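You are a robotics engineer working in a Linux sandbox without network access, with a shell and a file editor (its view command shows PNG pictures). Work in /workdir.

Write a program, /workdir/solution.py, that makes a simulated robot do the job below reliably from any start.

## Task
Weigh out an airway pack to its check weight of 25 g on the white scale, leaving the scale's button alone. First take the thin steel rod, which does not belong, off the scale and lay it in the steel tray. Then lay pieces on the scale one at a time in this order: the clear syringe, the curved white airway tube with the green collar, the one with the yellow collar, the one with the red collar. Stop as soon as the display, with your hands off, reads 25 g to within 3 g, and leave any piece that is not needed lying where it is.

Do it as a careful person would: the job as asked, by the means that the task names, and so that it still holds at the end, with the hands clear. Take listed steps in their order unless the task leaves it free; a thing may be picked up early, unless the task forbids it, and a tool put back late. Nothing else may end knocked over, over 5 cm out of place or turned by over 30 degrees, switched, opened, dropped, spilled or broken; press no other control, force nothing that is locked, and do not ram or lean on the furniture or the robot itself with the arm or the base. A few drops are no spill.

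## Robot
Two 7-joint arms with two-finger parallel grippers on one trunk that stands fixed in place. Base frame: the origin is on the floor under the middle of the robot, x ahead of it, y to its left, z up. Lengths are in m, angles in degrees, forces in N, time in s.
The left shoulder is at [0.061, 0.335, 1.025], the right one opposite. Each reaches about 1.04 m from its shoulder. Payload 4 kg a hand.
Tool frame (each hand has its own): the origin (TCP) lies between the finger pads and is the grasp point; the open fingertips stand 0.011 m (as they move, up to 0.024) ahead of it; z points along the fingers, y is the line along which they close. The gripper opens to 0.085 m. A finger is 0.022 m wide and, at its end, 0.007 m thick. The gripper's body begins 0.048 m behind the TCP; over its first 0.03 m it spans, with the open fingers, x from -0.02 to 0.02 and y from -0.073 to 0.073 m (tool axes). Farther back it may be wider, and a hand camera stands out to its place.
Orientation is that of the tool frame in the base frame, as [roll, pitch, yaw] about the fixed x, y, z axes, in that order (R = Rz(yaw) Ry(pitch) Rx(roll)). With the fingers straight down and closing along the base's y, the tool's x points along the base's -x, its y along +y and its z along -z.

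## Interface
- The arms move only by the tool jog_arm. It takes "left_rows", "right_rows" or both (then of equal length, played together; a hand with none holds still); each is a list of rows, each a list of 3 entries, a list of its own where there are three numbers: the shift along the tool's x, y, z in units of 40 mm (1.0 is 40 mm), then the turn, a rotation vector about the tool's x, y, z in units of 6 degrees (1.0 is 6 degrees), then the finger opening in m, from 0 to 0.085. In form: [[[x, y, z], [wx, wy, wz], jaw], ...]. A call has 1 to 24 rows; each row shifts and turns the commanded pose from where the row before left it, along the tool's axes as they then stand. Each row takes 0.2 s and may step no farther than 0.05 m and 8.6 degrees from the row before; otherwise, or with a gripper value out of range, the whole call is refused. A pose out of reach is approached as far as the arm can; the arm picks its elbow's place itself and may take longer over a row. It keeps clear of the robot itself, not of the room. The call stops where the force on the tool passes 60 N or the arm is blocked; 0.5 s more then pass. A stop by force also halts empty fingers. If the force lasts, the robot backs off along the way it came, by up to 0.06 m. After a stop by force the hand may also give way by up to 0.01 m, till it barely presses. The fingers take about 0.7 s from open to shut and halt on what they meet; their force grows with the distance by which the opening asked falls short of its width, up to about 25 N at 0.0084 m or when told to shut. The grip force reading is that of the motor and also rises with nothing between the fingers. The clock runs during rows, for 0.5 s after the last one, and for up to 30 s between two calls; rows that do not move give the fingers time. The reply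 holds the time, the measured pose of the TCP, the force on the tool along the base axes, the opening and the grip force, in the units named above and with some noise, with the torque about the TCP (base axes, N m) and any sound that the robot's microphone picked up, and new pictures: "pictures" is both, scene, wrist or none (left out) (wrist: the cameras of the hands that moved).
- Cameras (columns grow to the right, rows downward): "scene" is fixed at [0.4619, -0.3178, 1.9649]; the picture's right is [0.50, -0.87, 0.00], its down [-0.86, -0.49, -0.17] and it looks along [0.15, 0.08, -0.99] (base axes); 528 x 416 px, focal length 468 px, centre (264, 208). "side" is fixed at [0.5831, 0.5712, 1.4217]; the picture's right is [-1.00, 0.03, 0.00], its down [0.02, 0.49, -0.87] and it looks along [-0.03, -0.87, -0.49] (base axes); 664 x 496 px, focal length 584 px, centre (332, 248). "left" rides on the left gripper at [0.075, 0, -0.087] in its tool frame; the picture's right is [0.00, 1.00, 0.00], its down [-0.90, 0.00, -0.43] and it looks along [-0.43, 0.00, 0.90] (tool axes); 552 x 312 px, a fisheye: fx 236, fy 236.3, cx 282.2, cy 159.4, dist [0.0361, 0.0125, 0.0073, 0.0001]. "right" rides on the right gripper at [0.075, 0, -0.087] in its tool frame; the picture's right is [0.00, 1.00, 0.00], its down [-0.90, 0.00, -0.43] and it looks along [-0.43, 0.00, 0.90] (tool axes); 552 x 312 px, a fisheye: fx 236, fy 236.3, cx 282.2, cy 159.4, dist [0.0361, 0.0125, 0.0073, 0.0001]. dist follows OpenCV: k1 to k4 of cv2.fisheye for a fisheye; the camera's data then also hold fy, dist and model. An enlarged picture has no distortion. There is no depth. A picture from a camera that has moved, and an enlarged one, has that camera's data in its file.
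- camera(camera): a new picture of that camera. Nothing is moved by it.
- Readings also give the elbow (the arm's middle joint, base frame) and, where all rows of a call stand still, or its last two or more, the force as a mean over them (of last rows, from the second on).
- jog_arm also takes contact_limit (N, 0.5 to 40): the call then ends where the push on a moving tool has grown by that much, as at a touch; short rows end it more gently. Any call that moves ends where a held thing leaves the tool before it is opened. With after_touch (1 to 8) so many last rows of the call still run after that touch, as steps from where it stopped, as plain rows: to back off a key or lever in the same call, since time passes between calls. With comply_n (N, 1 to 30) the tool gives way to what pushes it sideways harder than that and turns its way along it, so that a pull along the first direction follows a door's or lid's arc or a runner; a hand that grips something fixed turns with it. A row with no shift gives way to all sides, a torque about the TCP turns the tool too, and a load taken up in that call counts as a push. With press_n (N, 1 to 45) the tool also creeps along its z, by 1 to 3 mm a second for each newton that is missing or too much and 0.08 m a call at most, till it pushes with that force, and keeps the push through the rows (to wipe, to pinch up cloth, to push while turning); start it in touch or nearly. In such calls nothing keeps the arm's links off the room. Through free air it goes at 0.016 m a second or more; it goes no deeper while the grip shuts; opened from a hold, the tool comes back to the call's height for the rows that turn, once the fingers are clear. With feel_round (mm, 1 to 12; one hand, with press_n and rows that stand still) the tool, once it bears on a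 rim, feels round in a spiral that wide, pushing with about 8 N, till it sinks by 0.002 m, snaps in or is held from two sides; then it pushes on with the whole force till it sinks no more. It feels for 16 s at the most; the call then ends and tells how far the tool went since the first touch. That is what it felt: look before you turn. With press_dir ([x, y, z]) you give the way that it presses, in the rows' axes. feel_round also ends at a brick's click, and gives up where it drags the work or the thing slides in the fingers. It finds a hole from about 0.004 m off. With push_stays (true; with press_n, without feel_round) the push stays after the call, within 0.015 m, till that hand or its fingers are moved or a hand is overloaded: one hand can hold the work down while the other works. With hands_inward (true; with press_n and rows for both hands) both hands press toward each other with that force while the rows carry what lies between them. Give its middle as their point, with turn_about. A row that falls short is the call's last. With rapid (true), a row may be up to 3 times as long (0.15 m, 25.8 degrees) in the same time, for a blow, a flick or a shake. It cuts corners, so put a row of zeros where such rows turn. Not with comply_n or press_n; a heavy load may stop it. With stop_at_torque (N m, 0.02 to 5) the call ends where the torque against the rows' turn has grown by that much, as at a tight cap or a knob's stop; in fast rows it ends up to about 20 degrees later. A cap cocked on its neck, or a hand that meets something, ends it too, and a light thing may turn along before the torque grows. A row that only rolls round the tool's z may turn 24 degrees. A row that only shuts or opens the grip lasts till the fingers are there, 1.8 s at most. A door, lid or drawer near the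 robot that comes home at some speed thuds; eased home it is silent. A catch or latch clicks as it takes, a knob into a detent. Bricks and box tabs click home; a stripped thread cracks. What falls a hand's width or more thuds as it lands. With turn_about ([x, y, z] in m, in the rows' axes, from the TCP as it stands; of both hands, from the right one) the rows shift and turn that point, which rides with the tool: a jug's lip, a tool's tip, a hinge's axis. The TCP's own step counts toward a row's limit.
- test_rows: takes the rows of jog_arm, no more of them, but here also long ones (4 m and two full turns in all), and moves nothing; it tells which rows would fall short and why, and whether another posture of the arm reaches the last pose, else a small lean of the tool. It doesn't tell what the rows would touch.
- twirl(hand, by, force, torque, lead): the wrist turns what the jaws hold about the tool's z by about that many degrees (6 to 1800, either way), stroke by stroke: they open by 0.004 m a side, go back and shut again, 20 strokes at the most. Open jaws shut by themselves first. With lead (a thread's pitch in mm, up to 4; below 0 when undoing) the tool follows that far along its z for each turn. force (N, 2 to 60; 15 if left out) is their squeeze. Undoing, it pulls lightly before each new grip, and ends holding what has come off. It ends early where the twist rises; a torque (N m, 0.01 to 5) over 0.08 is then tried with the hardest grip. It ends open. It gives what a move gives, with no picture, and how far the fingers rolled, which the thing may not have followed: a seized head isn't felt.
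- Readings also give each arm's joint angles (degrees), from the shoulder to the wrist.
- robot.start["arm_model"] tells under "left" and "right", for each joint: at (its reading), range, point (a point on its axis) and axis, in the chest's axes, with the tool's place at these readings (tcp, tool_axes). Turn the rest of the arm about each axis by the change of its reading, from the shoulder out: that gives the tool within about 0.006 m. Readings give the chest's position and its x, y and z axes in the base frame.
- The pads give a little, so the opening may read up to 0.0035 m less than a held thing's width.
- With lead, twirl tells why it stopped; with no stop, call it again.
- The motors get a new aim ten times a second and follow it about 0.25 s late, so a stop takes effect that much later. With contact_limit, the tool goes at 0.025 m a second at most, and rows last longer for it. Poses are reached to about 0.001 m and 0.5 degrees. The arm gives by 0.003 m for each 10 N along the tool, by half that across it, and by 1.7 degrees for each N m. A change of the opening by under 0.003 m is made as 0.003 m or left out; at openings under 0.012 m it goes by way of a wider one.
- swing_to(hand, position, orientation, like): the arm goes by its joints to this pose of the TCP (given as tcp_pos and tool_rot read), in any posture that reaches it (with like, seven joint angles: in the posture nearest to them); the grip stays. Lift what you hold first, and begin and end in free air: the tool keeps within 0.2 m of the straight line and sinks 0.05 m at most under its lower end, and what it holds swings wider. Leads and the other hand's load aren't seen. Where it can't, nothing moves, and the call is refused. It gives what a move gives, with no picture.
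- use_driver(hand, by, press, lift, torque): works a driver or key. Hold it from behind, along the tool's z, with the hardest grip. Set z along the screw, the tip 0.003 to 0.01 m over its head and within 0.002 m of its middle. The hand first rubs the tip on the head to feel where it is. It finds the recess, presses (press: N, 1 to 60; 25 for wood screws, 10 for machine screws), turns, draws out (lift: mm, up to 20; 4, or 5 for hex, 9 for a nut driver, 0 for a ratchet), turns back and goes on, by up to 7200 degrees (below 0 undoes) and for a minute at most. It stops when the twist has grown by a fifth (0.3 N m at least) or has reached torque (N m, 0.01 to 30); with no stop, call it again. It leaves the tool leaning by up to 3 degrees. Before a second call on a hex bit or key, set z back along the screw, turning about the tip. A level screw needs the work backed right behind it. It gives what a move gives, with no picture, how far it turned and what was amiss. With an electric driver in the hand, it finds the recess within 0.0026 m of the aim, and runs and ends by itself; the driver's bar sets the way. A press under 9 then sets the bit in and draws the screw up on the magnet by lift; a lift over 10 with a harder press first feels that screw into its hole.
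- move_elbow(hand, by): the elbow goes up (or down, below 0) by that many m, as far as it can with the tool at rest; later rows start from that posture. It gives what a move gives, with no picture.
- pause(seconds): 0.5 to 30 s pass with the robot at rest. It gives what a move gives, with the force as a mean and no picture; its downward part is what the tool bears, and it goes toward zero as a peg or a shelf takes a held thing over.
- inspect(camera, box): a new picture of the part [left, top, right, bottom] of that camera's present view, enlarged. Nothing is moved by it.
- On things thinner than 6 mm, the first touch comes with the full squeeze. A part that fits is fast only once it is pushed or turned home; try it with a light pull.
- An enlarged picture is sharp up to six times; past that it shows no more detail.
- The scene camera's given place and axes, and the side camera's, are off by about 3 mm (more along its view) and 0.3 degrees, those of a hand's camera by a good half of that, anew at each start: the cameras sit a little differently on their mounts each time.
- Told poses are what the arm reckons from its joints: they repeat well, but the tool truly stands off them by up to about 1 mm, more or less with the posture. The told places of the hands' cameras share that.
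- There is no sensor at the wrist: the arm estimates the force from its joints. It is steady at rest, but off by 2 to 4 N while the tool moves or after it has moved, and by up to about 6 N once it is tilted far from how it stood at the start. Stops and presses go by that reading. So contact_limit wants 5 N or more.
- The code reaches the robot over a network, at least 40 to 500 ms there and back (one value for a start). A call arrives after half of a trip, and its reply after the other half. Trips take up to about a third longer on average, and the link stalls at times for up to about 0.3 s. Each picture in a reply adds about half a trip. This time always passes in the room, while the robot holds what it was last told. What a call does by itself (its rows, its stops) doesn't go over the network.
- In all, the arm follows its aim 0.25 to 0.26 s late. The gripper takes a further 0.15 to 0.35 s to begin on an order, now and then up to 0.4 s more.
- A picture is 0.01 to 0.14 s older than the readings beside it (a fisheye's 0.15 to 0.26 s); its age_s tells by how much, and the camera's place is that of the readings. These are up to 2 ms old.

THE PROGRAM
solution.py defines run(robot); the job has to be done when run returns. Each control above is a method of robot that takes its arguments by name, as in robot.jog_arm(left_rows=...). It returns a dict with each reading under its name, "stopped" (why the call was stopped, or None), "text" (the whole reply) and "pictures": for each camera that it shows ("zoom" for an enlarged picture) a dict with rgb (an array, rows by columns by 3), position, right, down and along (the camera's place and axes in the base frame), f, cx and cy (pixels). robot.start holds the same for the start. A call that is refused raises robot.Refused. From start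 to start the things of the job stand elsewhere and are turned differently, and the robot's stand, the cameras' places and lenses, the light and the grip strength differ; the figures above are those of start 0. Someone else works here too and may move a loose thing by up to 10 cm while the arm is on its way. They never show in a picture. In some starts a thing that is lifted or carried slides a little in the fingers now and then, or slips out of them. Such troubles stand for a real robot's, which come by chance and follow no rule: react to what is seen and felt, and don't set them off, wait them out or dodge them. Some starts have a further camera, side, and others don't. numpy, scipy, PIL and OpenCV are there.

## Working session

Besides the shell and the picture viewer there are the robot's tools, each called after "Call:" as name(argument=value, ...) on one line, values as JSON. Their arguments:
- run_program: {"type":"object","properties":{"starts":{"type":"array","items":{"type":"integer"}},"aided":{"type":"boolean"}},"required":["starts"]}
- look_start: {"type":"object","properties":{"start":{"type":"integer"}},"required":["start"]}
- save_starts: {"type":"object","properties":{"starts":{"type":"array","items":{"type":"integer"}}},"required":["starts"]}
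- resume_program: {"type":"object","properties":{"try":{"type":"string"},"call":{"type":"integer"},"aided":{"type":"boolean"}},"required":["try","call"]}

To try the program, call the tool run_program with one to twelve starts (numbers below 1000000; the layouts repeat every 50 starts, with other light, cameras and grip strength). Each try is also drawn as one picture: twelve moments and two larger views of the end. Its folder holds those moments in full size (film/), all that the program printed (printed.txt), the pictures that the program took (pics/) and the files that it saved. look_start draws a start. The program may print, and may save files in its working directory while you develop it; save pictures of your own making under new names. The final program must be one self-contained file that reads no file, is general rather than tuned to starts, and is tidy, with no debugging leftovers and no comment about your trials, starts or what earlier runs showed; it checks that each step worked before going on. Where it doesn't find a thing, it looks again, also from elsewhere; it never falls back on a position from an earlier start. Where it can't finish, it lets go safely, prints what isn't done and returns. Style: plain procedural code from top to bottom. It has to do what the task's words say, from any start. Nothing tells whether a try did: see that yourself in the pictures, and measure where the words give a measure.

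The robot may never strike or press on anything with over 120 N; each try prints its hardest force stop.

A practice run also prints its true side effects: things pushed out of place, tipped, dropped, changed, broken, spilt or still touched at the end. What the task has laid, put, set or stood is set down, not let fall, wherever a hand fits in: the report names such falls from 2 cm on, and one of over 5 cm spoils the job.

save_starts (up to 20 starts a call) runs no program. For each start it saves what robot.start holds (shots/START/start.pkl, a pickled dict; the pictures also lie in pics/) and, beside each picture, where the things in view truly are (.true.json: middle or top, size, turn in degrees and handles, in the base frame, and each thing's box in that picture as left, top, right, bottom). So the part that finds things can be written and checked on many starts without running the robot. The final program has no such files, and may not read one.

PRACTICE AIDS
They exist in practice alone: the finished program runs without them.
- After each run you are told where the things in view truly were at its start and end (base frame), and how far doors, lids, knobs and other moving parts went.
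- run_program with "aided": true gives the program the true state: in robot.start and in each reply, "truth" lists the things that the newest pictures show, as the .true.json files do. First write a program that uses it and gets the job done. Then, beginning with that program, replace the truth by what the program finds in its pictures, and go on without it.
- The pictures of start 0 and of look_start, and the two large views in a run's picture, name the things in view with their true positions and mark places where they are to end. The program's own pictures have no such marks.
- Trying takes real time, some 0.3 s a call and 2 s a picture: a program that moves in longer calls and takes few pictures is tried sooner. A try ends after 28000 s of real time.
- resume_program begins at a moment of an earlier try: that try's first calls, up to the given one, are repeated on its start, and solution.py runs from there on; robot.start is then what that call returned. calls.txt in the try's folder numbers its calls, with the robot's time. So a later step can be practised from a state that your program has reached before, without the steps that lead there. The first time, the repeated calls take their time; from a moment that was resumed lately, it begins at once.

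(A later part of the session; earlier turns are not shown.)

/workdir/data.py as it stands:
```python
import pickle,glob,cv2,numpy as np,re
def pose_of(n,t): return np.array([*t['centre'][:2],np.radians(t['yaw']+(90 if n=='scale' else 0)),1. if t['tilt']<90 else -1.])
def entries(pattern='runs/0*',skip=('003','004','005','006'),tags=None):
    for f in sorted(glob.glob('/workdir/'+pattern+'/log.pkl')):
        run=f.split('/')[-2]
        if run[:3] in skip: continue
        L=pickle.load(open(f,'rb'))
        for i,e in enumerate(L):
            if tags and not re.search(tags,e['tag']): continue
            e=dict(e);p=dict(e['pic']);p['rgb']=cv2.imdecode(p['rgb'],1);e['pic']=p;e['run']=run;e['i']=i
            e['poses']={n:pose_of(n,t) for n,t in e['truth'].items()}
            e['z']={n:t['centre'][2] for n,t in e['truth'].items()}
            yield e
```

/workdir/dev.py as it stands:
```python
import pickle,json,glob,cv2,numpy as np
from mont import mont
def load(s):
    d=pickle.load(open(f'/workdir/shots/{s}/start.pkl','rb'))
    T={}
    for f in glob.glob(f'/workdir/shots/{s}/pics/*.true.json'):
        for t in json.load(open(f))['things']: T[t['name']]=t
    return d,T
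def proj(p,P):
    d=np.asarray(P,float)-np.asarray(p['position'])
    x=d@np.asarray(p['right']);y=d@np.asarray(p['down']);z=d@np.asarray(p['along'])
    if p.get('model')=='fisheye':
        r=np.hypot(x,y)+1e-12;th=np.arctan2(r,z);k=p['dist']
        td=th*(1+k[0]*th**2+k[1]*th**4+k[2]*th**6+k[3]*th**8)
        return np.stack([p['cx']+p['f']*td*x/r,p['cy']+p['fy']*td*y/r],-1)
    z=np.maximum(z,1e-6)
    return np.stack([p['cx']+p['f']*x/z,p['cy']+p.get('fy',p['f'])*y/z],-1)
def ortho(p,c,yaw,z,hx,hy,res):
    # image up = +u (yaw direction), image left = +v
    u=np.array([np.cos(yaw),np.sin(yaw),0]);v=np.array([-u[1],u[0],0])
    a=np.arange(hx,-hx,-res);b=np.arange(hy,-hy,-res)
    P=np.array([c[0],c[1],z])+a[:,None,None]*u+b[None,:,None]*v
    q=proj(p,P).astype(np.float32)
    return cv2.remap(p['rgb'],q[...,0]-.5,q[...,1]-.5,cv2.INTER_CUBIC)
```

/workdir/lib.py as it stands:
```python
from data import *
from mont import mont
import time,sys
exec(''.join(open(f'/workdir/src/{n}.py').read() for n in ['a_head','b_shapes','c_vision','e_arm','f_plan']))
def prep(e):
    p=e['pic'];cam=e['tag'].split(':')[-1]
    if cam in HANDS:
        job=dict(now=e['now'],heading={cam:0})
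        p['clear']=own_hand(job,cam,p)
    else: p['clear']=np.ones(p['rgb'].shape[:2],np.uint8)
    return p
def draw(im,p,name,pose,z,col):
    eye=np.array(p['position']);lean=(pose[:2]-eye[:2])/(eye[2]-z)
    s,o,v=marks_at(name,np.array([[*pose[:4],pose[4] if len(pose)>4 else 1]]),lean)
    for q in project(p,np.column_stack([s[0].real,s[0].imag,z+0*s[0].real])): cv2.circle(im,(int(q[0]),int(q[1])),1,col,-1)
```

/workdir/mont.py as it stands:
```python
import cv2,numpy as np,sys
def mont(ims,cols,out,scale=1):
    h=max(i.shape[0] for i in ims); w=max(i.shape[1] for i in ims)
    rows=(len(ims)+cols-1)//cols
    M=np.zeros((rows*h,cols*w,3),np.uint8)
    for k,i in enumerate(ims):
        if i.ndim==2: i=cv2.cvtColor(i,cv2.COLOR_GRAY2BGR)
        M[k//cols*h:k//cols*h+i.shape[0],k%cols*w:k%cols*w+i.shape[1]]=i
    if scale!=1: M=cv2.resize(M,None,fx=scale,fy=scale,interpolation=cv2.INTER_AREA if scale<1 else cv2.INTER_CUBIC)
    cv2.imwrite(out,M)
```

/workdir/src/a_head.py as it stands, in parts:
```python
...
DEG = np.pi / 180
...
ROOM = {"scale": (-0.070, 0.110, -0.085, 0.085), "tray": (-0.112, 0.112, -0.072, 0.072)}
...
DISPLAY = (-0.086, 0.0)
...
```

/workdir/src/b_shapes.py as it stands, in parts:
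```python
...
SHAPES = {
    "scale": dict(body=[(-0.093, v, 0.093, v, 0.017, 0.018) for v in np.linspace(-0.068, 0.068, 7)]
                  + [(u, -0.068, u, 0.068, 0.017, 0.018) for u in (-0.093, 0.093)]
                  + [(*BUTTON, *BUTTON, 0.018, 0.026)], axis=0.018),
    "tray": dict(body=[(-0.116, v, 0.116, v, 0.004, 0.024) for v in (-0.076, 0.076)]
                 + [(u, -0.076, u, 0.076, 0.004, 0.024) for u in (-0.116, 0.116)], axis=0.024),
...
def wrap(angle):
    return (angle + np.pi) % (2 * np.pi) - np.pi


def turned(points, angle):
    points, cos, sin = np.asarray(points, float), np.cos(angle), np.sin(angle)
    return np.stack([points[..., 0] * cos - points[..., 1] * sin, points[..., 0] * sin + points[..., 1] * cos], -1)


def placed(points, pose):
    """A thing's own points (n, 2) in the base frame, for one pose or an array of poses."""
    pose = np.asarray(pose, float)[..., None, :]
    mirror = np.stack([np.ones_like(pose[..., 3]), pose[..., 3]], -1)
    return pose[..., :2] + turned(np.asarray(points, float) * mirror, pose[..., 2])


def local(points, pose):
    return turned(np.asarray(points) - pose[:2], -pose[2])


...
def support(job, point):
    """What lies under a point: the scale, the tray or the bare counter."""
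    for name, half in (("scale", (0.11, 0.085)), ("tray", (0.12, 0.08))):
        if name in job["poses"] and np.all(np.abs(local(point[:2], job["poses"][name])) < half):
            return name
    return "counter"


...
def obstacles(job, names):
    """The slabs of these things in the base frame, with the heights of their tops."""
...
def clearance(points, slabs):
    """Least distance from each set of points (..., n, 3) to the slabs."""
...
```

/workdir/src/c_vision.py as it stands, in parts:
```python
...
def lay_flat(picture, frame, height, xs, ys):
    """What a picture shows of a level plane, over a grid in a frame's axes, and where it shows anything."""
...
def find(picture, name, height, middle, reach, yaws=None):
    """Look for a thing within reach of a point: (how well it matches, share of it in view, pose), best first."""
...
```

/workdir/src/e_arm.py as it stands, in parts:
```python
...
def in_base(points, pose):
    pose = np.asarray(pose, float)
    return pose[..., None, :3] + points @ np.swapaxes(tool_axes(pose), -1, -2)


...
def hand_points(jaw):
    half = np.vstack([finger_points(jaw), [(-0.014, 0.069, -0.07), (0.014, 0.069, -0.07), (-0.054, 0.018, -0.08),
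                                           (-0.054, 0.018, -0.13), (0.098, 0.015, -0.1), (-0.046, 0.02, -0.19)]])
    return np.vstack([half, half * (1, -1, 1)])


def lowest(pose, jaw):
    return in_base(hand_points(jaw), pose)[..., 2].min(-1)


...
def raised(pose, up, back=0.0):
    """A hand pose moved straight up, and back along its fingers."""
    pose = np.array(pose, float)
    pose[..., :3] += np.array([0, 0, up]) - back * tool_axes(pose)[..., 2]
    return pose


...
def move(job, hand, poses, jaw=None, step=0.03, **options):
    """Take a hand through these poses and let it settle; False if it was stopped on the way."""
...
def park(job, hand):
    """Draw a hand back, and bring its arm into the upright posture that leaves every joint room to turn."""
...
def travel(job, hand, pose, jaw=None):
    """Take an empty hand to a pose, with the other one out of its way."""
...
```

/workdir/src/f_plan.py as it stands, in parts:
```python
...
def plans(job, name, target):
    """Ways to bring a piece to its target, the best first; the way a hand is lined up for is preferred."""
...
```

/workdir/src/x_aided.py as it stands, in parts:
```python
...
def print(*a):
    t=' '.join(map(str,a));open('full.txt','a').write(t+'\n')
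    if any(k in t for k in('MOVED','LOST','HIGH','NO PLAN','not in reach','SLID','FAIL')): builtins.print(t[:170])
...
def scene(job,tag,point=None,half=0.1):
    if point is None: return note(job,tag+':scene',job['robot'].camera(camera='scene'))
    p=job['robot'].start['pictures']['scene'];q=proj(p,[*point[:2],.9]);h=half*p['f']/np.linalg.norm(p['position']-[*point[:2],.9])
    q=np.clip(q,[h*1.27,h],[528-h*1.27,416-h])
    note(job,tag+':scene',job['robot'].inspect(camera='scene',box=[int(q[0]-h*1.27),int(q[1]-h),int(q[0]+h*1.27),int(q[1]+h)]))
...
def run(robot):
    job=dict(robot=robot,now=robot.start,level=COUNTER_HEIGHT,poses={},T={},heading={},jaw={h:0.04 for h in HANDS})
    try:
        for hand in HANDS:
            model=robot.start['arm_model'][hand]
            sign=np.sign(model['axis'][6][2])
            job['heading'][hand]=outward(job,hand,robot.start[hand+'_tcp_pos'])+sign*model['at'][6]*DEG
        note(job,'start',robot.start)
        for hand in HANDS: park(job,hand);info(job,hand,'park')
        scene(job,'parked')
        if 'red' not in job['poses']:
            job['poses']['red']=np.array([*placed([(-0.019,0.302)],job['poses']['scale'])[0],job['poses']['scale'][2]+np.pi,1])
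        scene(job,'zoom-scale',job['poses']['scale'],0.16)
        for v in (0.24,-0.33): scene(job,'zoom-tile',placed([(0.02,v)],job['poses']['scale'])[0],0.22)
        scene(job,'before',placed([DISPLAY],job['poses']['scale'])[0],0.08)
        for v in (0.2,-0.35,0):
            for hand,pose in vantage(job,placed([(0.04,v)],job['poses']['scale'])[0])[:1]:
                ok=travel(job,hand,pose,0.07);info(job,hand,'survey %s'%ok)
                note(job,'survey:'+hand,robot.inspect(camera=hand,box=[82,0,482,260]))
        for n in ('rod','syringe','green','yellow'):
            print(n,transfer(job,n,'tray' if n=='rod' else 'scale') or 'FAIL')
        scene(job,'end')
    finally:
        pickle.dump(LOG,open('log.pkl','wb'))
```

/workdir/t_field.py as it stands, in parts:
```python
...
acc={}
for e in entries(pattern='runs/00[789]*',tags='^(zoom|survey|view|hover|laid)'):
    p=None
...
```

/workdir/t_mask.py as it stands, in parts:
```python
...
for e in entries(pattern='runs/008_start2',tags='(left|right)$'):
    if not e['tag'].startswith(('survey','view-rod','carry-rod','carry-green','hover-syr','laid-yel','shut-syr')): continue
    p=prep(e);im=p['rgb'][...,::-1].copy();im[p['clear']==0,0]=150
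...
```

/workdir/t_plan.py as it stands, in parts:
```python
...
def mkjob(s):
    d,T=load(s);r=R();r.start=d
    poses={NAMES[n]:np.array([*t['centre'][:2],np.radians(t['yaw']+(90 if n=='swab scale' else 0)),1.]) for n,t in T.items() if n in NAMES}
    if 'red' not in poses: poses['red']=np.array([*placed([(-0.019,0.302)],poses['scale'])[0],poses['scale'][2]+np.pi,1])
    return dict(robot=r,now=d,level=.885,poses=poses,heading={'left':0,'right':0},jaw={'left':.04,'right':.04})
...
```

View /workdir/v/o.png

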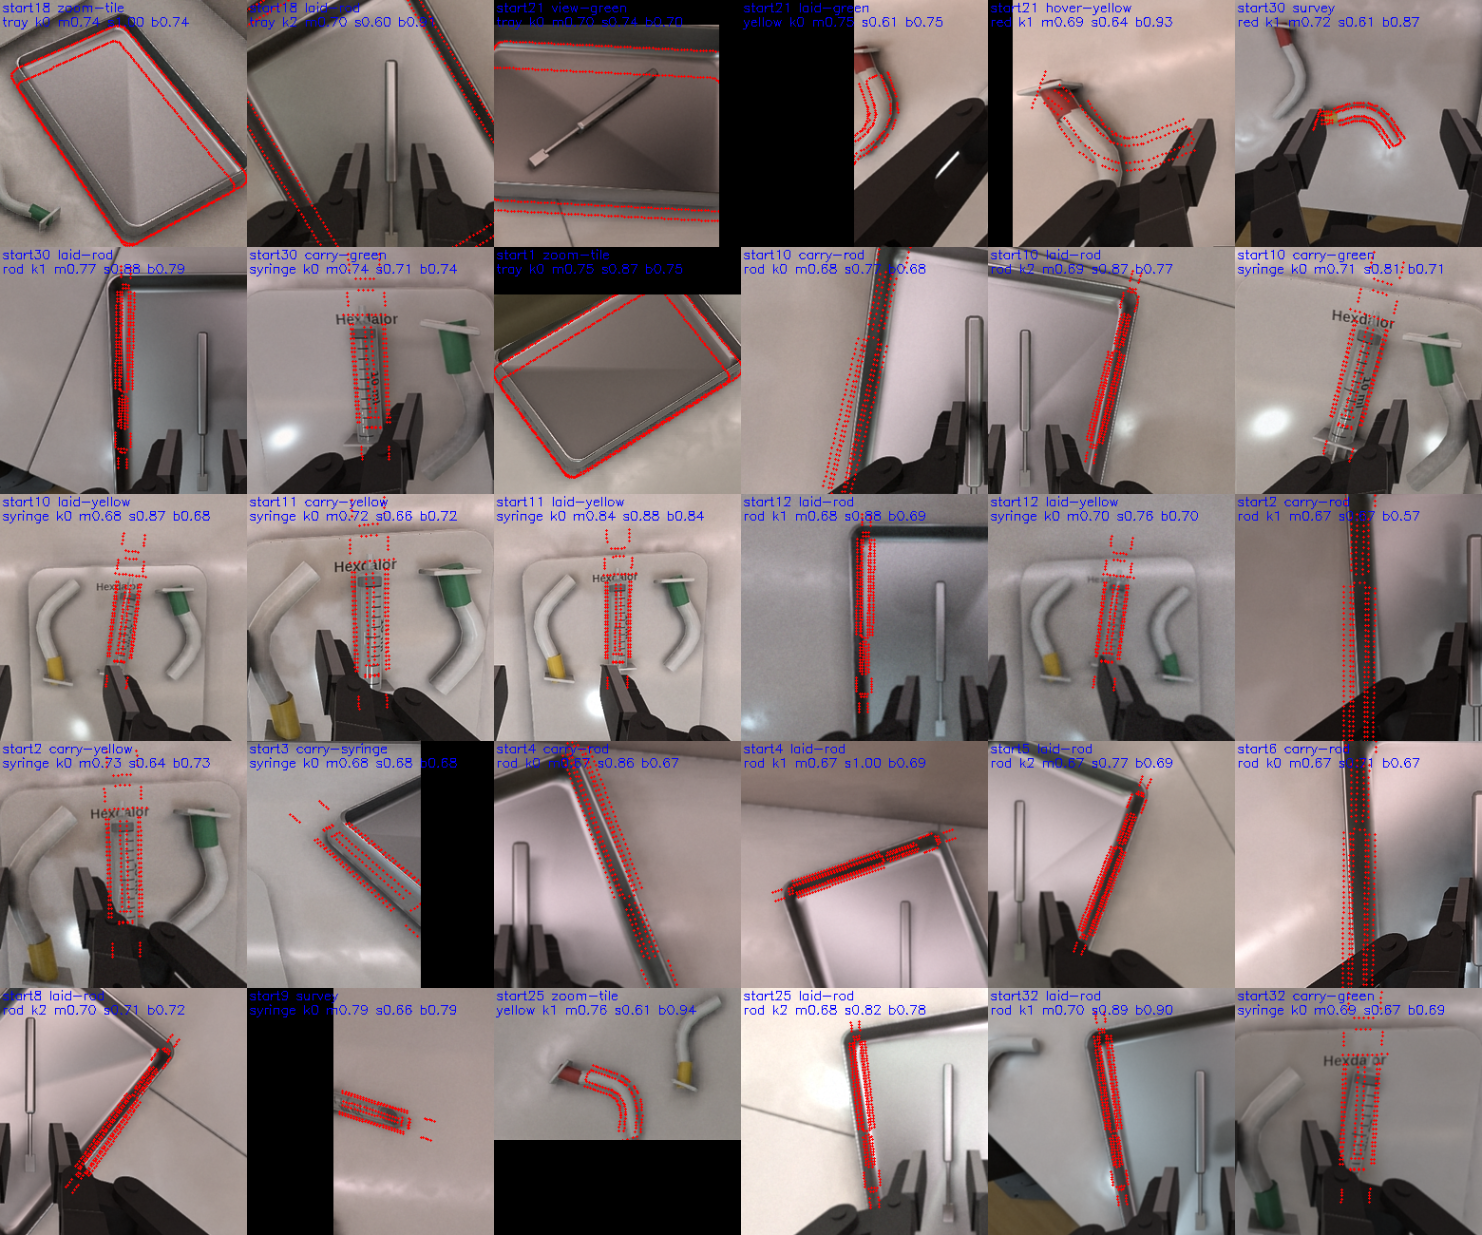

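```bash
cd /workdir && python3 - <<'E'
s=open('src/x_aided.py').read()
a=s.index("        scene(job,'zoom-scale'");b=s.index("    finally:")
s=s[:a]+'''        S=job['poses']['scale'];hand='right'
        P=np.array([*placed([(0.04,-0.055)],S)[0],0,S[2]+0.5,0.5,0]);P[2]=0.903-lowest(P,0.0)
        travel(job,hand,raised(P,0.03),0.0)
        move(job,hand,[raised(P,0.002)],step=0.005)
        for k in range(30):
            job['now']=robot.jog_arm(right_rows=[[[0,0,0],[0,0,0],0.0]]*6,press_n=float(2+(k*0.73)%4),push_stays=True)
            scene(job,'digits',placed([DISPLAY],S)[0],0.06)
        move(job,hand,[raised(P,0.04)]);park(job,hand)
'''+s[b:]
open('src/x_press.py','w').write(s)
E
cat src/a_head.py src/b_shapes.py src/e_arm.py src/f_plan.py src/x_press.py > solution.py
```

```text
(no output)
```

Call:
run_program(starts=[1], aided=true)

```text
start 1: the program ran to its end; ended at 90 s after 69 calls; force stops 0; side effects: none; picture: runs/010_start1/film.png
truly, at the start (base frame, m): skin retractor middle [0.698, 0.053, 0.907], turned 180.0 degrees; steel instrument tray middle [0.851, -0.346, 0.897], turned 95.0 degrees; medium syringe middle [0.761, 0.2, 0.893], turned -138.0 degrees; swab scale middle [0.68, 0.053, 0.894], turned -90.0 degrees; green oral airway middle [0.545, -0.167, 0.892], turned -152.0 degrees; yellow oral airway middle [0.642, 0.264, 0.892], turned -1.0 degrees; swab scale tare button middle [0.594, -0.002, 0.904], slid to -0.0 (shut 0.0, open 0.002)
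truly, at the end (base frame, m): skin retractor middle [0.698, 0.053, 0.907], turned 180.0 degrees; steel instrument tray middle [0.851, -0.346, 0.897], turned 95.0 degrees; medium syringe middle [0.761, 0.2, 0.893], turned -138.0 degrees; swab scale middle [0.68, 0.053, 0.894], turned -90.0 degrees; green oral airway middle [0.545, -0.167, 0.892], turned -152.0 degrees; yellow oral airway middle [0.642, 0.264, 0.892], turned -1.0 degrees; red oral airway middle [0.661, 0.355, 0.892], turned 180.0 degrees
truly, parts that move: swab scale tare button slides from 0 (shut) to 2 (open) mm: -0 at the start, -0 to -0 on the way, -0 at the end
```

```bash
cd /workdir && cat > t_dig.py <<'E'
from lib import *
ims=[]
for e in entries(pattern='runs/010*',tags='digits'):
    p=prep(e);F=find(p,'scale',.903,e['poses']['scale'][:2],0.02,e['poses']['scale'][2]+np.array([0.]))
    P=F[0][2];fr=np.array([*(P[:2]+P[4]*turned(DISPLAY,P[2])),P[2]-np.pi/2])
    im,_=lay_flat(p,fr,.903,np.arange(-.035,.035,.00025)*P[4],np.arange(.015,-.015,-.00025)*P[4])
    ims.append(im[...,::-1].astype(np.uint8))
mont(ims,5,'v/o.png')
E
python3 t_dig.py
```

```text
(no output)
```

View /workdir/v/o.png

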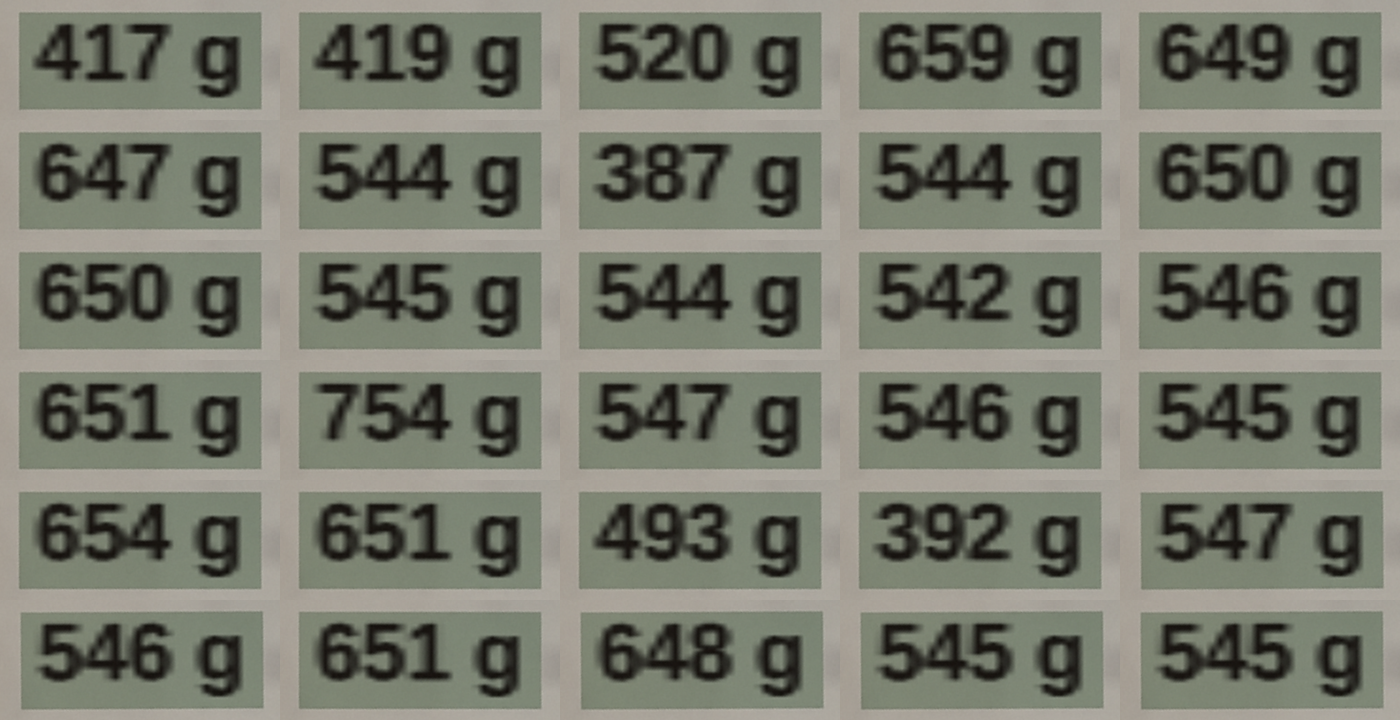

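```bash
cd /workdir && cat > t_dig2.py <<'E'
from lib import *
lab='417 419 520 659 649 647 544 387 544 650 650 545 544 542 546 651 754 547 546 545 654 651 493 392 547 546 651 648 545 545'.split()
acc={};em=0.0203;c=em*0.0556
def dark(im):
    g=im.mean(-1);b=cv2.morphologyEx(g,cv2.MORPH_CLOSE,np.ones((25,25)));d=1-g/b;return d/np.percentile(d,98)
for e,l in zip(entries(pattern='runs/010*',tags='digits'),lab):
    p=prep(e);F=find(p,'scale',.903,e['poses']['scale'][:2],0.02,e['poses']['scale'][2]+np.array([0.]))
    P=F[0][2];fr=np.array([*(P[:2]+P[4]*turned(DISPLAY,P[2])),P[2]-np.pi/2])
    xs=(np.arange(46*4)-46*2+.5)*c/4;ys=0.0019-(np.arange(13*4)-26+.5)*c/4
    im,_=lay_flat(p,fr,.903,xs*P[4],ys*P[4]);d=dark(im).reshape(13,4,46,4).mean((1,3))
    for k,ch in enumerate(l): acc.setdefault(ch,[]).append(d[:,10*k:10*k+10])
    acc.setdefault('g',[]).append(d[:,30:46])
G=np.hstack([np.mean(acc[ch],0) for ch in '0123456789g'])
art='\n'.join(''.join('.+#'[int(v>.3)+int(v>.62)] for v in r) for r in G);print(art);open('font.txt','w').write(art)
ims=[]
for e in entries(pattern='runs/008_start[12]',tags='after|before'):
    p=prep(e);F=find(p,'scale',.903,e['poses']['scale'][:2],0.02,e['poses']['scale'][2]+np.array([0.]))
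    P=F[0][2];fr=np.array([*(P[:2]+P[4]*turned(DISPLAY,P[2])),P[2]-np.pi/2])
    xs=np.arange(-.028,.028,.0002);ys=np.arange(.011,-.011,-.0002)
    d=dark(lay_flat(p,fr,.903,xs*P[4],ys*P[4])[0])>.5
    cols=xs[d.any(0)];rows=ys[d[:,xs<0].any(1)];print(e['tag'],np.round([cols.min(),cols.max(),rows.min(),rows.max()],4),P[4])
E
python3 t_dig2.py
```

```text
..+###+......+##+.....+####+....+####+.......###...+######+...+####+..+########+..+####+....+###++..................
.+######...+####+....#######+..#######+.....+###...#######+..+######+.+########+.+######++.#######..................
.##+++##+..#####+...+##+++##+++##+.+##++...+####...##+.......###+.##+.......##+.+##+..+##++##+++##++................
+##+..##++.+++##+....++...###+.++...###+...#####...##+.......##............+##+.+##+..+##++##...###+......+########.
+##...+##+...+##+.........##++.....+##++..+##+##...#####++..+##..++.......+##+...##++.##+.+##...+##+......+########.
+##...+##+...+##+.......+###+....+###+...+#+++##...#######+.+#######+.....+##+...+######+.+##+..###+.....+##+..+###.
+##...+##+...+##+.......###+.....####+...##+.+##...###++###++###++###+...+##+....+######+..########+.....+##+..+###.
+##...+##+...+##+.....+###+.......++##+++##..+##+.......+###+##...+##+...+##+...+##+..+##+.+#######+.....+##+..+###.
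+##...+##+...+##+....+###+..........+##+#########+......+###+##...+##+...###....###+..+##+......###+.....+##+..+###.
+##+..##+....+##+....###+.....+##...+##+#########++++...+###.##+..+##+..+##+....###+..+##+.++...##++.....+##+..+###.
.#######+...++###+..+####++++.+###++###+.....+##+.+###++###+.###++###+..+##+....+##++.###++###+###+.......###++####.
.+######...########++########+.#######+......+##...+######+..+######+...+##+.....+######+..+#####+........+########.
...+##+....++++++++..++++++++...++##+.........++.....+##+......++#+......++........+##+.....++#++...........++.+###.
before:scene [-0.022   0.02   -0.0052  0.0102] 0.9857831136680286
after-rod:scene [-0.0154  0.014  -0.0052  0.0102] 0.9857831136680286
after-syringe:scene [-0.0156  0.014  -0.0052  0.0102] 0.9857831136680286
after-green:scene [-0.0216  0.0202 -0.005   0.0102] 0.9857831136680286
after-yellow:scene [-0.0216  0.02   -0.0052  0.0102] 0.9857831136680286
before:scene [-0.022   0.0198 -0.0054  0.0102] 0.9829397364016343
after-rod:scene [-0.0156  0.0138 -0.0052  0.01  ] 0.9829397364016343
after-syringe:scene [-0.0152  0.014  -0.005   0.0102] 0.9857831136680286
after-green:scene [-0.0212  0.0204 -0.0048  0.0104] 0.9857831136680286
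after-yellow:scene [-0.0212  0.0202 -0.005   0.0102] 0.9857831136680286
```

```bash
cd /workdir && sed -i 's/ys=0.0019-/ys=0.0023-/' t_dig2.py && python3 t_dig2.py | head -13 && python3 - <<'E'
art=open('/workdir/font.txt').read()
s='''# ---------------------------------------------------------------- the display

# The ten digits, each ten cells wide, then a space and the "g"; a cell is 1.2 mm on the display.
FONT = np.array([[".+#".index(cell) for cell in row] for row in """
'''+art+'''
""".split()], np.float32)


def printed(grams):
    """How the display looks with this reading, at two pixels to a cell."""
    line = np.hstack([FONT[:, 10 * int(digit):][:, :10] for digit in str(grams)] + [FONT[:, 100:]])
    side = (42 - line.shape[1]) // 2
    return cv2.GaussianBlur(np.kron(np.pad(line, ((1, 0), (side, side))), np.ones((2, 2), np.float32)), (0, 0), 1)


def read_digits(picture, scale, height):
    """The grams that the display shows in a picture, or None if they cannot be told for sure."""
    size = scale[4]
    frame = np.array([*(scale[:2] + size * turned(DISPLAY, scale[2])), scale[2] - np.pi / 2])
    image, seen = lay_flat(picture, frame, height, np.arange(-47, 48) * 0.0006 * size, np.arange(22, -18, -1) * 0.0006 * size)
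    if seen[4:-4, 8:-8].mean() < 0.98:
        return None
    grey = cv2.GaussianBlur(image.mean(-1), (0, 0), 0.7)
    ink = cv2.morphologyEx(grey, cv2.MORPH_CLOSE, np.ones((11, 11))) - grey
    ink /= cv2.blur(cv2.dilate(ink, np.ones((41, 13))), (9, 9)) + 0.1 * ink.max() + 1e-3
    misfits = np.array([1 - cv2.matchTemplate(ink, printed(grams), cv2.TM_CCOEFF_NORMED).max() for grams in range(100)])
    best, second = np.sort(misfits)[:2]
    return int(misfits.argmin()) if best < 0.25 and second > 1.15 * best else None


'''
open('/workdir/src/d_display.py','w').write(s)
E
sed -i "s/'c_vision',/'c_vision','d_display',/" lib.py
cat > t_read.py <<'E'
from lib import *
import inspect
src=open('src/d_display.py').read().replace('return int(misfits.argmin()) if best < 0.25 and second > 1.15 * best else None','return int(misfits.argmin()),best,second/best,int(np.argsort(misfits)[1]),ink')
exec(src)
W={'before':30,'after-rod':0,'after-syringe':9,'after-green':17,'after-yellow':25,'zoom-scale':30,'survey':30,'view-rod':30,'laid-syringe':9,'laid-green':17,'laid-yellow':25}
res={};ims=[]
for e in entries(pattern='runs/00[789]*',tags='^('+'|'.join(W)+')'):
    if e['run']=='008_start4': continue
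    k=e['tag'].split(':')[0];p=prep(e);S=e['poses']['scale']
    F=find(p,'scale',.903,S[:2],0.02,S[2]+np.array([0.]))
    if not F or F[0][0]<0.55 or F[0][1]<0.4: res.setdefault(k,[]).append(None);continue
    r=read_digits(p,F[0][2],.903)
    res.setdefault(k,[]).append(r)
    if r and (r[0]!=W[k] or r[1]>0.18 or r[2]<1.2):
        print(e['run'],k,r[:4],F[0][:2]);ims.append(cv2.resize((r[4]*255).astype(np.uint8),None,fx=3,fy=3))
for k,L in res.items():
    G=[r for r in L if r];
    if G: print(k,len(L),len(G),sum(r[0]==W[k] for r in G),'misfit',np.round(np.percentile([r[1] for r in G],[50,100]),2),'ratio',np.round(np.percentile([r[2] for r in G],[0,50]),2),set(r[3] for r in G))
if ims: mont(ims,5,'v/o.png')
E
python3 t_read.py
```

```text
...++++......+++.......++++.....+++++........+++...++++++++....++++....++++++++....+##++.....++++...................
.+######....+###+....+######...+######......+###...#######+..+######..+########+.+######+..+######..................
.####+##+..#####+...+####+##+.+###++##++...+####...##++++....####+##+..+++++###+.###++###++###++##+.................
+##+..##+..+#+##+...+##...###++##...###+...#####...##+.......##+...+........##+.+##+..+##++##...###+.......+##+++#+.
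+##...+##+...+##+.........###+......##++..+##+##...##++++....##............+##...##+..+##++##...+##+......+########.
+##...+##+...+##+........+##+....++###+..++#++##...#######+.+##+###+......+##+...+######+.+##...###+.....+###+.+###.
+##...+##+...+##+.......+###.....####+...+#+++##..+########++#######++....##+....+######..+###++###+.....+##+..+###.
+##...+##+...+##+......###+......++###+.+##..+##....+...+##++##+..###+...+##+....###++###+.+#######+.....+##+..+###.
+##...+##+...+##+.....+##+..........###+###++####+......+###+##...+##+...###+...+##+..+##+..++++###+.....+##+..+###.
+##+..##++...+##+....+##+.....+++...+##+##########.++...+###.##...+##+...##+....###+..+##+......###+.....+##+..+###.
.##+++##+....+##+...+###+.....+##+++###+.+++++##+++##+++###+.##++.###+..+##+....+##+..+##++##+++##+......+###+.+###.
.+######...########++########+.#######+......+##...#######+..+######+...+##+.....#######+..#######........+########.
..+###+....+#######++########+.++####+........+#....+####+....+####+....+#+.......+####+....+###+..........+##++###.
007_start18 after-rod (0, np.float32(0.18388861), np.float32(1.2407768), 9) (np.float64(0.8968461516133087), np.float64(0.6216931216931215))
007_start18 after-syringe (9, np.float32(0.20995128), np.float32(1.0982566), 0) (np.float64(0.8704023030687559), np.float64(0.6216931216931215))
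007_start18 after-yellow (25, np.float32(0.11462736), np.float32(1.1446066), 26) (np.float64(0.8588579445666403), np.float64(0.6216931216931215))
007_start30 survey (37, np.float32(0.25829172), np.float32(1.1336225), 30) (np.float64(0.8238866405070845), np.float64(0.8439153439153436))
008_start10 after-yellow (25, np.float32(0.06053847), np.float32(1.1077765), 26) (np.float64(0.9624766768133994), np.float64(0.6005291005291004))
008_start6 survey (30, np.float32(0.35952812), np.float32(1.1044997), 36) (np.float64(0.8663185523224787), np.float64(0.7936507936507935))
008_start7 survey (37, np.float32(0.26595515), np.float32(1.0021112), 30) (np.float64(0.7858936029206625), np.float64(0.7724867724867722))
008_start9 survey (30, np.float32(0.18555063), np.float32(1.2220967), 39) (np.float64(0.8370275907629563), np.float64(0.8326719576719573))
009_start31 survey (70, np.float32(0.27262497), np.float32(1.0201546), 20) (np.float64(0.8176424135091819), np.float64(0.6650715841892313))
009_start71 after-yellow (25, np.float32(0.061299562), np.float32(1.1863189), 26) (np.float64(0.9567160375216369), np.float64(0.5634920634920633))
zoom-scale 21 21 21 misfit [0.08 0.13] ratio [1.33 1.49] {36, 38, 39}
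before 21 21 21 misfit [0.08 0.15] ratio [1.26 1.53] {20, 36, 39}
survey 63 25 22 misfit [0.07 0.36] ratio [1.   1.61] {36, 38, 39, 20, 30}
view-rod 21 10 10 misfit [0.07 0.1 ] ratio [1.41 1.62] {36, 39}
after-rod 21 21 21 misfit [0.04 0.18] ratio [1.24 2.13] {8, 9}
laid-syringe 21 2 2 misfit [0.08 0.09] ratio [1.54 1.67] {0, 8}
after-syringe 21 21 21 misfit [0.05 0.21] ratio [1.1  2.09] {0, 8}
after-green 21 21 21 misfit [0.04 0.1 ] ratio [1.89 3.06] {12, 77}
after-yellow 21 21 21 misfit [0.05 0.11] ratio [1.11 1.42] {26}
```

```bash
cd /workdir && cat > t_read2.py <<'E'
from lib import *
import os
W={'before':30,'after-rod':0,'after-syringe':9,'after-green':17,'after-yellow':25,'zoom-scale':30,'survey':30,'view-rod':30,'laid-syringe':9}
if not os.path.exists('disp.pkl'):
    D=[]
    for e in entries(pattern='runs/00[789]*',tags='^('+'|'.join(W)+')'):
        if e['run']=='008_start4': continue
        k=e['tag'].split(':')[0];p=prep(e);S=e['poses']['scale']
        F=find(p,'scale',.903,S[:2],0.02,S[2]+np.array([0.]))
        if not F or F[0][0]<0.55 or F[0][1]<0.4: continue
        s=F[0][2];fr=np.array([*(s[:2]+s[4]*turned(DISPLAY,s[2])),s[2]-np.pi/2])
        im,seen=lay_flat(p,fr,.903,np.arange(-70,71)*.0004*s[4],np.arange(32,-24,-1)*.0004*s[4])
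        if seen[6:-6,12:-12].mean()>=.98: D.append((e['run'],k,W[k],im))
    pickle.dump(D,open('disp.pkl','wb'))
D=pickle.load(open('disp.pkl','rb'))
def tmpl(g,bl,lv):
    line=np.hstack([FONT[:,10*int(d):][:,:10] for d in str(g)]+[FONT[:,100:]]);side=(42-line.shape[1])//2
    line=np.where(line==1,lv,line/2).astype(np.float32)
    return cv2.GaussianBlur(np.kron(np.pad(line,((1,0),(side,side))),np.ones((3,3),np.float32)),(0,0),bl)
for bl,ib,lv,norm in [(1.5,1,.5,1),(1,.7,.5,1),(1,.7,.4,1),(1,.7,.6,1),(1.5,.7,.5,1),(2,1,.5,1),(1,.7,.5,0),(1.3,1,.45,2)]:
    T=[tmpl(g,bl,lv) for g in range(100)];out=[]
    for run,k,w,im in D:
        grey=cv2.GaussianBlur(im.mean(-1),(0,0),ib)
        ink=cv2.morphologyEx(grey,cv2.MORPH_CLOSE,np.ones((17,17)))-grey
        if norm: ink/=cv2.blur(cv2.dilate(ink,np.ones((61,19))),(13,13))+0.1*ink.max()+1e-3
        if norm==2: ink=ink**2
        m=np.array([1-cv2.matchTemplate(ink,t,cv2.TM_CCOEFF_NORMED).max() for t in T])
        o=np.argsort(m);other=m[o[1]] if o[0]==w else m[o[0]]
        out.append((other/m[w],m[w],k,run))
    sc=sorted(o for o in out if o[2]!='survey')
    print(bl,ib,lv,norm,[('%.2f'%o[0],o[2][-7:],o[3][9:]) for o in sc[:4]],'p10 %.2f'%sc[len(sc)//10][0],'maxmis %.2f'%max(o[1] for o in sc),'| survey',[('%.2f %.2f'%o[:2]) for o in sorted(o for o in out if o[2]=='survey')[:5]])
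mont([cv2.resize(im[...,::-1].astype(np.uint8),None,fx=2,fy=2) for run,k,w,im in D if (k=='survey' and run[9:] in('30','6','7','9','31')) or (run[9:] in('18','10','71') and k in('after-syringe','after-yellow'))],4,'v/o.png')
E
python3 t_read2.py
```

```text
1.5 1 0.5 1 [('1.12', 'syringe', '18'), ('1.19', '-yellow', '18'), ('1.23', 'ter-rod', '18'), ('1.26', 'before', '18')] p10 1.45 maxmis 0.22 | survey ['0.88 0.30', '0.93 0.30', '1.01 0.27', '1.10 0.37', '1.20 0.17']
1 0.7 0.5 1 [('1.15', 'syringe', '18'), ('1.19', '-yellow', '18'), ('1.24', 'ter-rod', '18'), ('1.29', 'before', '18')] p10 1.42 maxmis 0.21 | survey ['0.89 0.29', '0.95 0.30', '1.02 0.26', '1.11 0.35', '1.22 0.16']
1 0.7 0.4 1 [('1.14', 'syringe', '18'), ('1.19', '-yellow', '18'), ('1.24', 'ter-rod', '18'), ('1.29', '-yellow', '10')] p10 1.44 maxmis 0.21 | survey ['0.90 0.28', '0.95 0.29', '1.03 0.25', '1.11 0.35', '1.23 0.16']
1 0.7 0.6 1 [('1.15', 'syringe', '18'), ('1.19', '-yellow', '18'), ('1.24', 'ter-rod', '18'), ('1.27', 'before', '18')] p10 1.36 maxmis 0.21 | survey ['0.89 0.30', '0.94 0.31', '1.01 0.27', '1.10 0.36', '1.20 0.17']
1.5 0.7 0.5 1 [('1.13', 'syringe', '18'), ('1.17', '-yellow', '18'), ('1.24', 'ter-rod', '18'), ('1.26', 'before', '18')] p10 1.38 maxmis 0.21 | survey ['0.89 0.30', '0.93 0.30', '1.02 0.26', '1.09 0.36', '1.20 0.17']
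2 1 0.5 1 [('1.09', 'syringe', '18'), ('1.15', '-yellow', '18'), ('1.20', 'before', '18'), ('1.21', '-yellow', '10')] p10 1.34 maxmis 0.23 | survey ['0.87 0.31', '0.91 0.31', '1.00 0.28', '1.08 0.39', '1.17 0.18']
1 0.7 0.5 0 [('1.20', '-yellow', '18'), ('1.30', 'before', '18'), ('1.32', '-yellow', '10'), ('1.32', '-yellow', '71')] p10 1.43 maxmis 0.14 | survey ['0.88 0.28', '0.93 0.30', '0.96 0.27', '1.08 0.34', '1.17 0.20']
1.3 1 0.45 2 [('1.06', 'syringe', '18'), ('1.12', '-yellow', '18'), ('1.14', '-yellow', '10'), ('1.14', 'before', '18')] p10 1.25 maxmis 0.23 | survey ['0.88 0.31', '0.95 0.31', '0.97 0.33', '1.08 0.23', '1.10 0.35']
```

View /workdir/v/o.png

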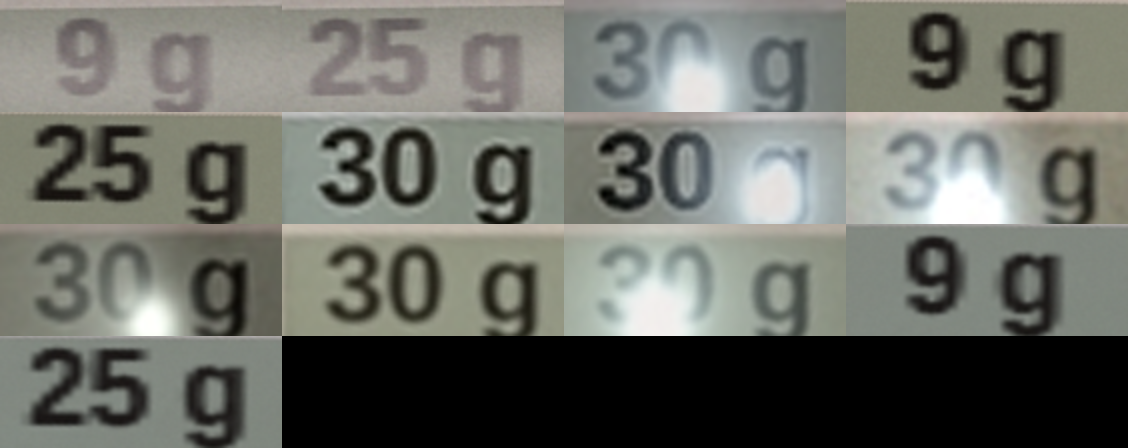

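```bash
cd /workdir && python3 - <<'E'
s=open('src/d_display.py').read()
a=s.index('def printed')
s=s[:a]+'''def printed(grams):
    """How the display looks with this reading, at three pixels to a cell."""
    line = np.hstack([FONT[:, 10 * int(digit):][:, :10] for digit in str(grams)] + [FONT[:, 100:]])
    side = (42 - line.shape[1]) // 2
    return cv2.GaussianBlur(np.kron(np.pad(line, ((1, 0), (side, side))), np.ones((3, 3), np.float32)), (0, 0), 1)


def read_digits(picture, scale, height):
    """The grams that fit the display best, and their lead over the next best; no lead if it is not legible."""
    grain = 0.0004 * scale[4]
    frame = np.array([*(scale[:2] + scale[4] * turned(DISPLAY, scale[2])), scale[2] - np.pi / 2])
    image, seen = lay_flat(picture, frame, height, np.arange(-70, 71) * grain, np.arange(32, -24, -1) * grain)
    grey = cv2.GaussianBlur(image.mean(-1), (0, 0), 0.7)
    ink = cv2.morphologyEx(grey, cv2.MORPH_CLOSE, np.ones((17, 17))) - grey
    misfits = [1 - cv2.matchTemplate(ink, printed(grams), cv2.TM_CCOEFF_NORMED).max() for grams in range(100)]
    best, second = np.sort(misfits)[:2]
    legible = best < 0.2 and seen[6:-6, 12:-12].mean() > 0.98
    return int(np.argmin(misfits)), second / best - 1 if legible else 0


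'''
open('src/d_display.py','w').write(s)
E
cat > t_clear.py <<'E'
from t_plan import *
import collections
for s in range(40):
    job=mkjob(s);out=[]
    for n in ('rod','syringe','green','yellow'):
        P=plans(job,n,'tray' if n=='rod' else 'scale');p=P[0]
        others=obstacles(job,[o for o in job['poses'] if o not in (n,support(job,job['poses'][n]))])
        own=obstacles(job,[n])
        pts=in_base(hand_points(p['jaw']),p['grasp'])
        c=clearance(pts,others);c2=clearance(pts,own)
        if min(c,c2)<0.007 and n!='rod': out.append('%s other %.1f own %.1f jaw+%d p%d'%(n,c*1e3,c2*1e3,(p['jaw']-SHAPES[n]['width'])*1e3+.5,p['grasp'][4]/DEG+.5))
        job['poses'][n]=p['laid']
    if out: print(s,' | '.join(out))
E
cat > t_local.py <<'E'
from lib import *
res={}
for e in entries(pattern='runs/00[789]*',tags='^(carry|laid)'):
    if e['run']=='008_start4': continue
    k=e['tag'].split(':')[0];n=k.split('-')[1];p=prep(e)
    for m in ('tray' if n=='rod' else 'scale',n):
        P=e['poses'][m];z=e['z'][m]+(SHAPES[m]['axis']/2 if m in ROOM else 0)
        F=find(p,m,z,P[:2]+np.random.uniform(-.004,.004,2),0.015,P[2]+np.array([-5,0,5])*DEG)
        f=F[0];d=local(f[2][:2],P)*1e3
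        res.setdefault((k,m),[]).append((f[0],f[1],abs(d[0]),abs(d[1]),abs(wrap(f[2][2]-P[2]))/DEG))
np.set_printoptions(precision=2,suppress=True)
for k,L in res.items():
    L=np.array(L);print(k,'match',np.percentile(L[:,0],[0,10,50]),'share',np.percentile(L[:,1],[0,50]),'dx',np.percentile(L[:,2],[50,90,100]),'dy',np.percentile(L[:,3],[50,100]),'deg',L[:,4].max().round(1))
E
(timeout 570 python3 t_clear.py > clear.txt &) ; python3 t_local.py; sleep 120; cat clear.txt
```

```text
('carry-rod', 'tray') match [0.84 0.86 0.91] share [0.49 0.52] dx [2.68 6.01 7.58] dy [0.76 4.67] deg 1.3
('carry-rod', 'rod') match [0.52 0.53 0.71] share [0.31 0.4 ] dx [11.83 18.31 22.51] dy [2.41 4.74] deg 5.9
('laid-rod', 'tray') match [0.89 0.9  0.94] share [0.52 0.61] dx [0.98 2.25 3.75] dy [1.17 2.68] deg 0.9
('laid-rod', 'rod') match [0.6  0.68 0.72] share [0.97 1.  ] dx [0.99 2.   3.52] dy [0.83 2.9 ] deg 1.2
('carry-syringe', 'scale') match [0.54 0.66 0.76] share [0.26 0.28] dx [ 1.2   1.77 10.29] dy [0.89 4.75] deg 1.0
('carry-syringe', 'syringe') match [0.61 0.65 0.82] share [0.33 0.44] dx [1.15 2.83 4.36] dy [1.55 4.9 ] deg 6.6
('laid-syringe', 'scale') match [0.74 0.75 0.85] share [0.3  0.37] dx [1.1  2.1  2.74] dy [0.99 2.77] deg 0.7
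('laid-syringe', 'syringe') match [0.66 0.73 0.84] share [0.98 1.  ] dx [1.27 2.   2.39] dy [1.21 2.94] deg 2.6
('carry-green', 'scale') match [0.54 0.57 0.64] share [0.26 0.31] dx [0.99 3.03 3.56] dy [1.44 3.05] deg 0.7
('carry-green', 'green') match [0.49 0.51 0.57] share [0.74 0.86] dx [1.67 3.28 4.38] dy [2.42 7.93] deg 8.8
('laid-green', 'scale') match [0.75 0.77 0.84] share [0.41 0.66] dx [1.08 2.   2.64] dy [0.95 2.96] deg 0.3
('laid-green', 'green') match [0.76 0.83 0.89] share [1. 1.] dx [1.19 1.97 2.25] dy [1.1  3.39] deg 1.9
('carry-yellow', 'scale') match [0.35 0.53 0.58] share [0.25 0.3 ] dx [1.13 2.59 2.71] dy [1.49 5.13] deg 3.7
('carry-yellow', 'yellow') match [0.5  0.54 0.61] share [0.74 0.85] dx [1.98 4.07 6.23] dy [2.93 4.37] deg 6.1
('laid-yellow', 'scale') match [0.56 0.74 0.8 ] share [0.39 0.54] dx [0.85 1.89 2.84] dy [0.8  3.43] deg 0.3
('laid-yellow', 'yellow') match [0.8  0.9  0.92] share [1. 1.] dx [0.98 2.46 3.81] dy [0.66 3.51] deg 2.3
```

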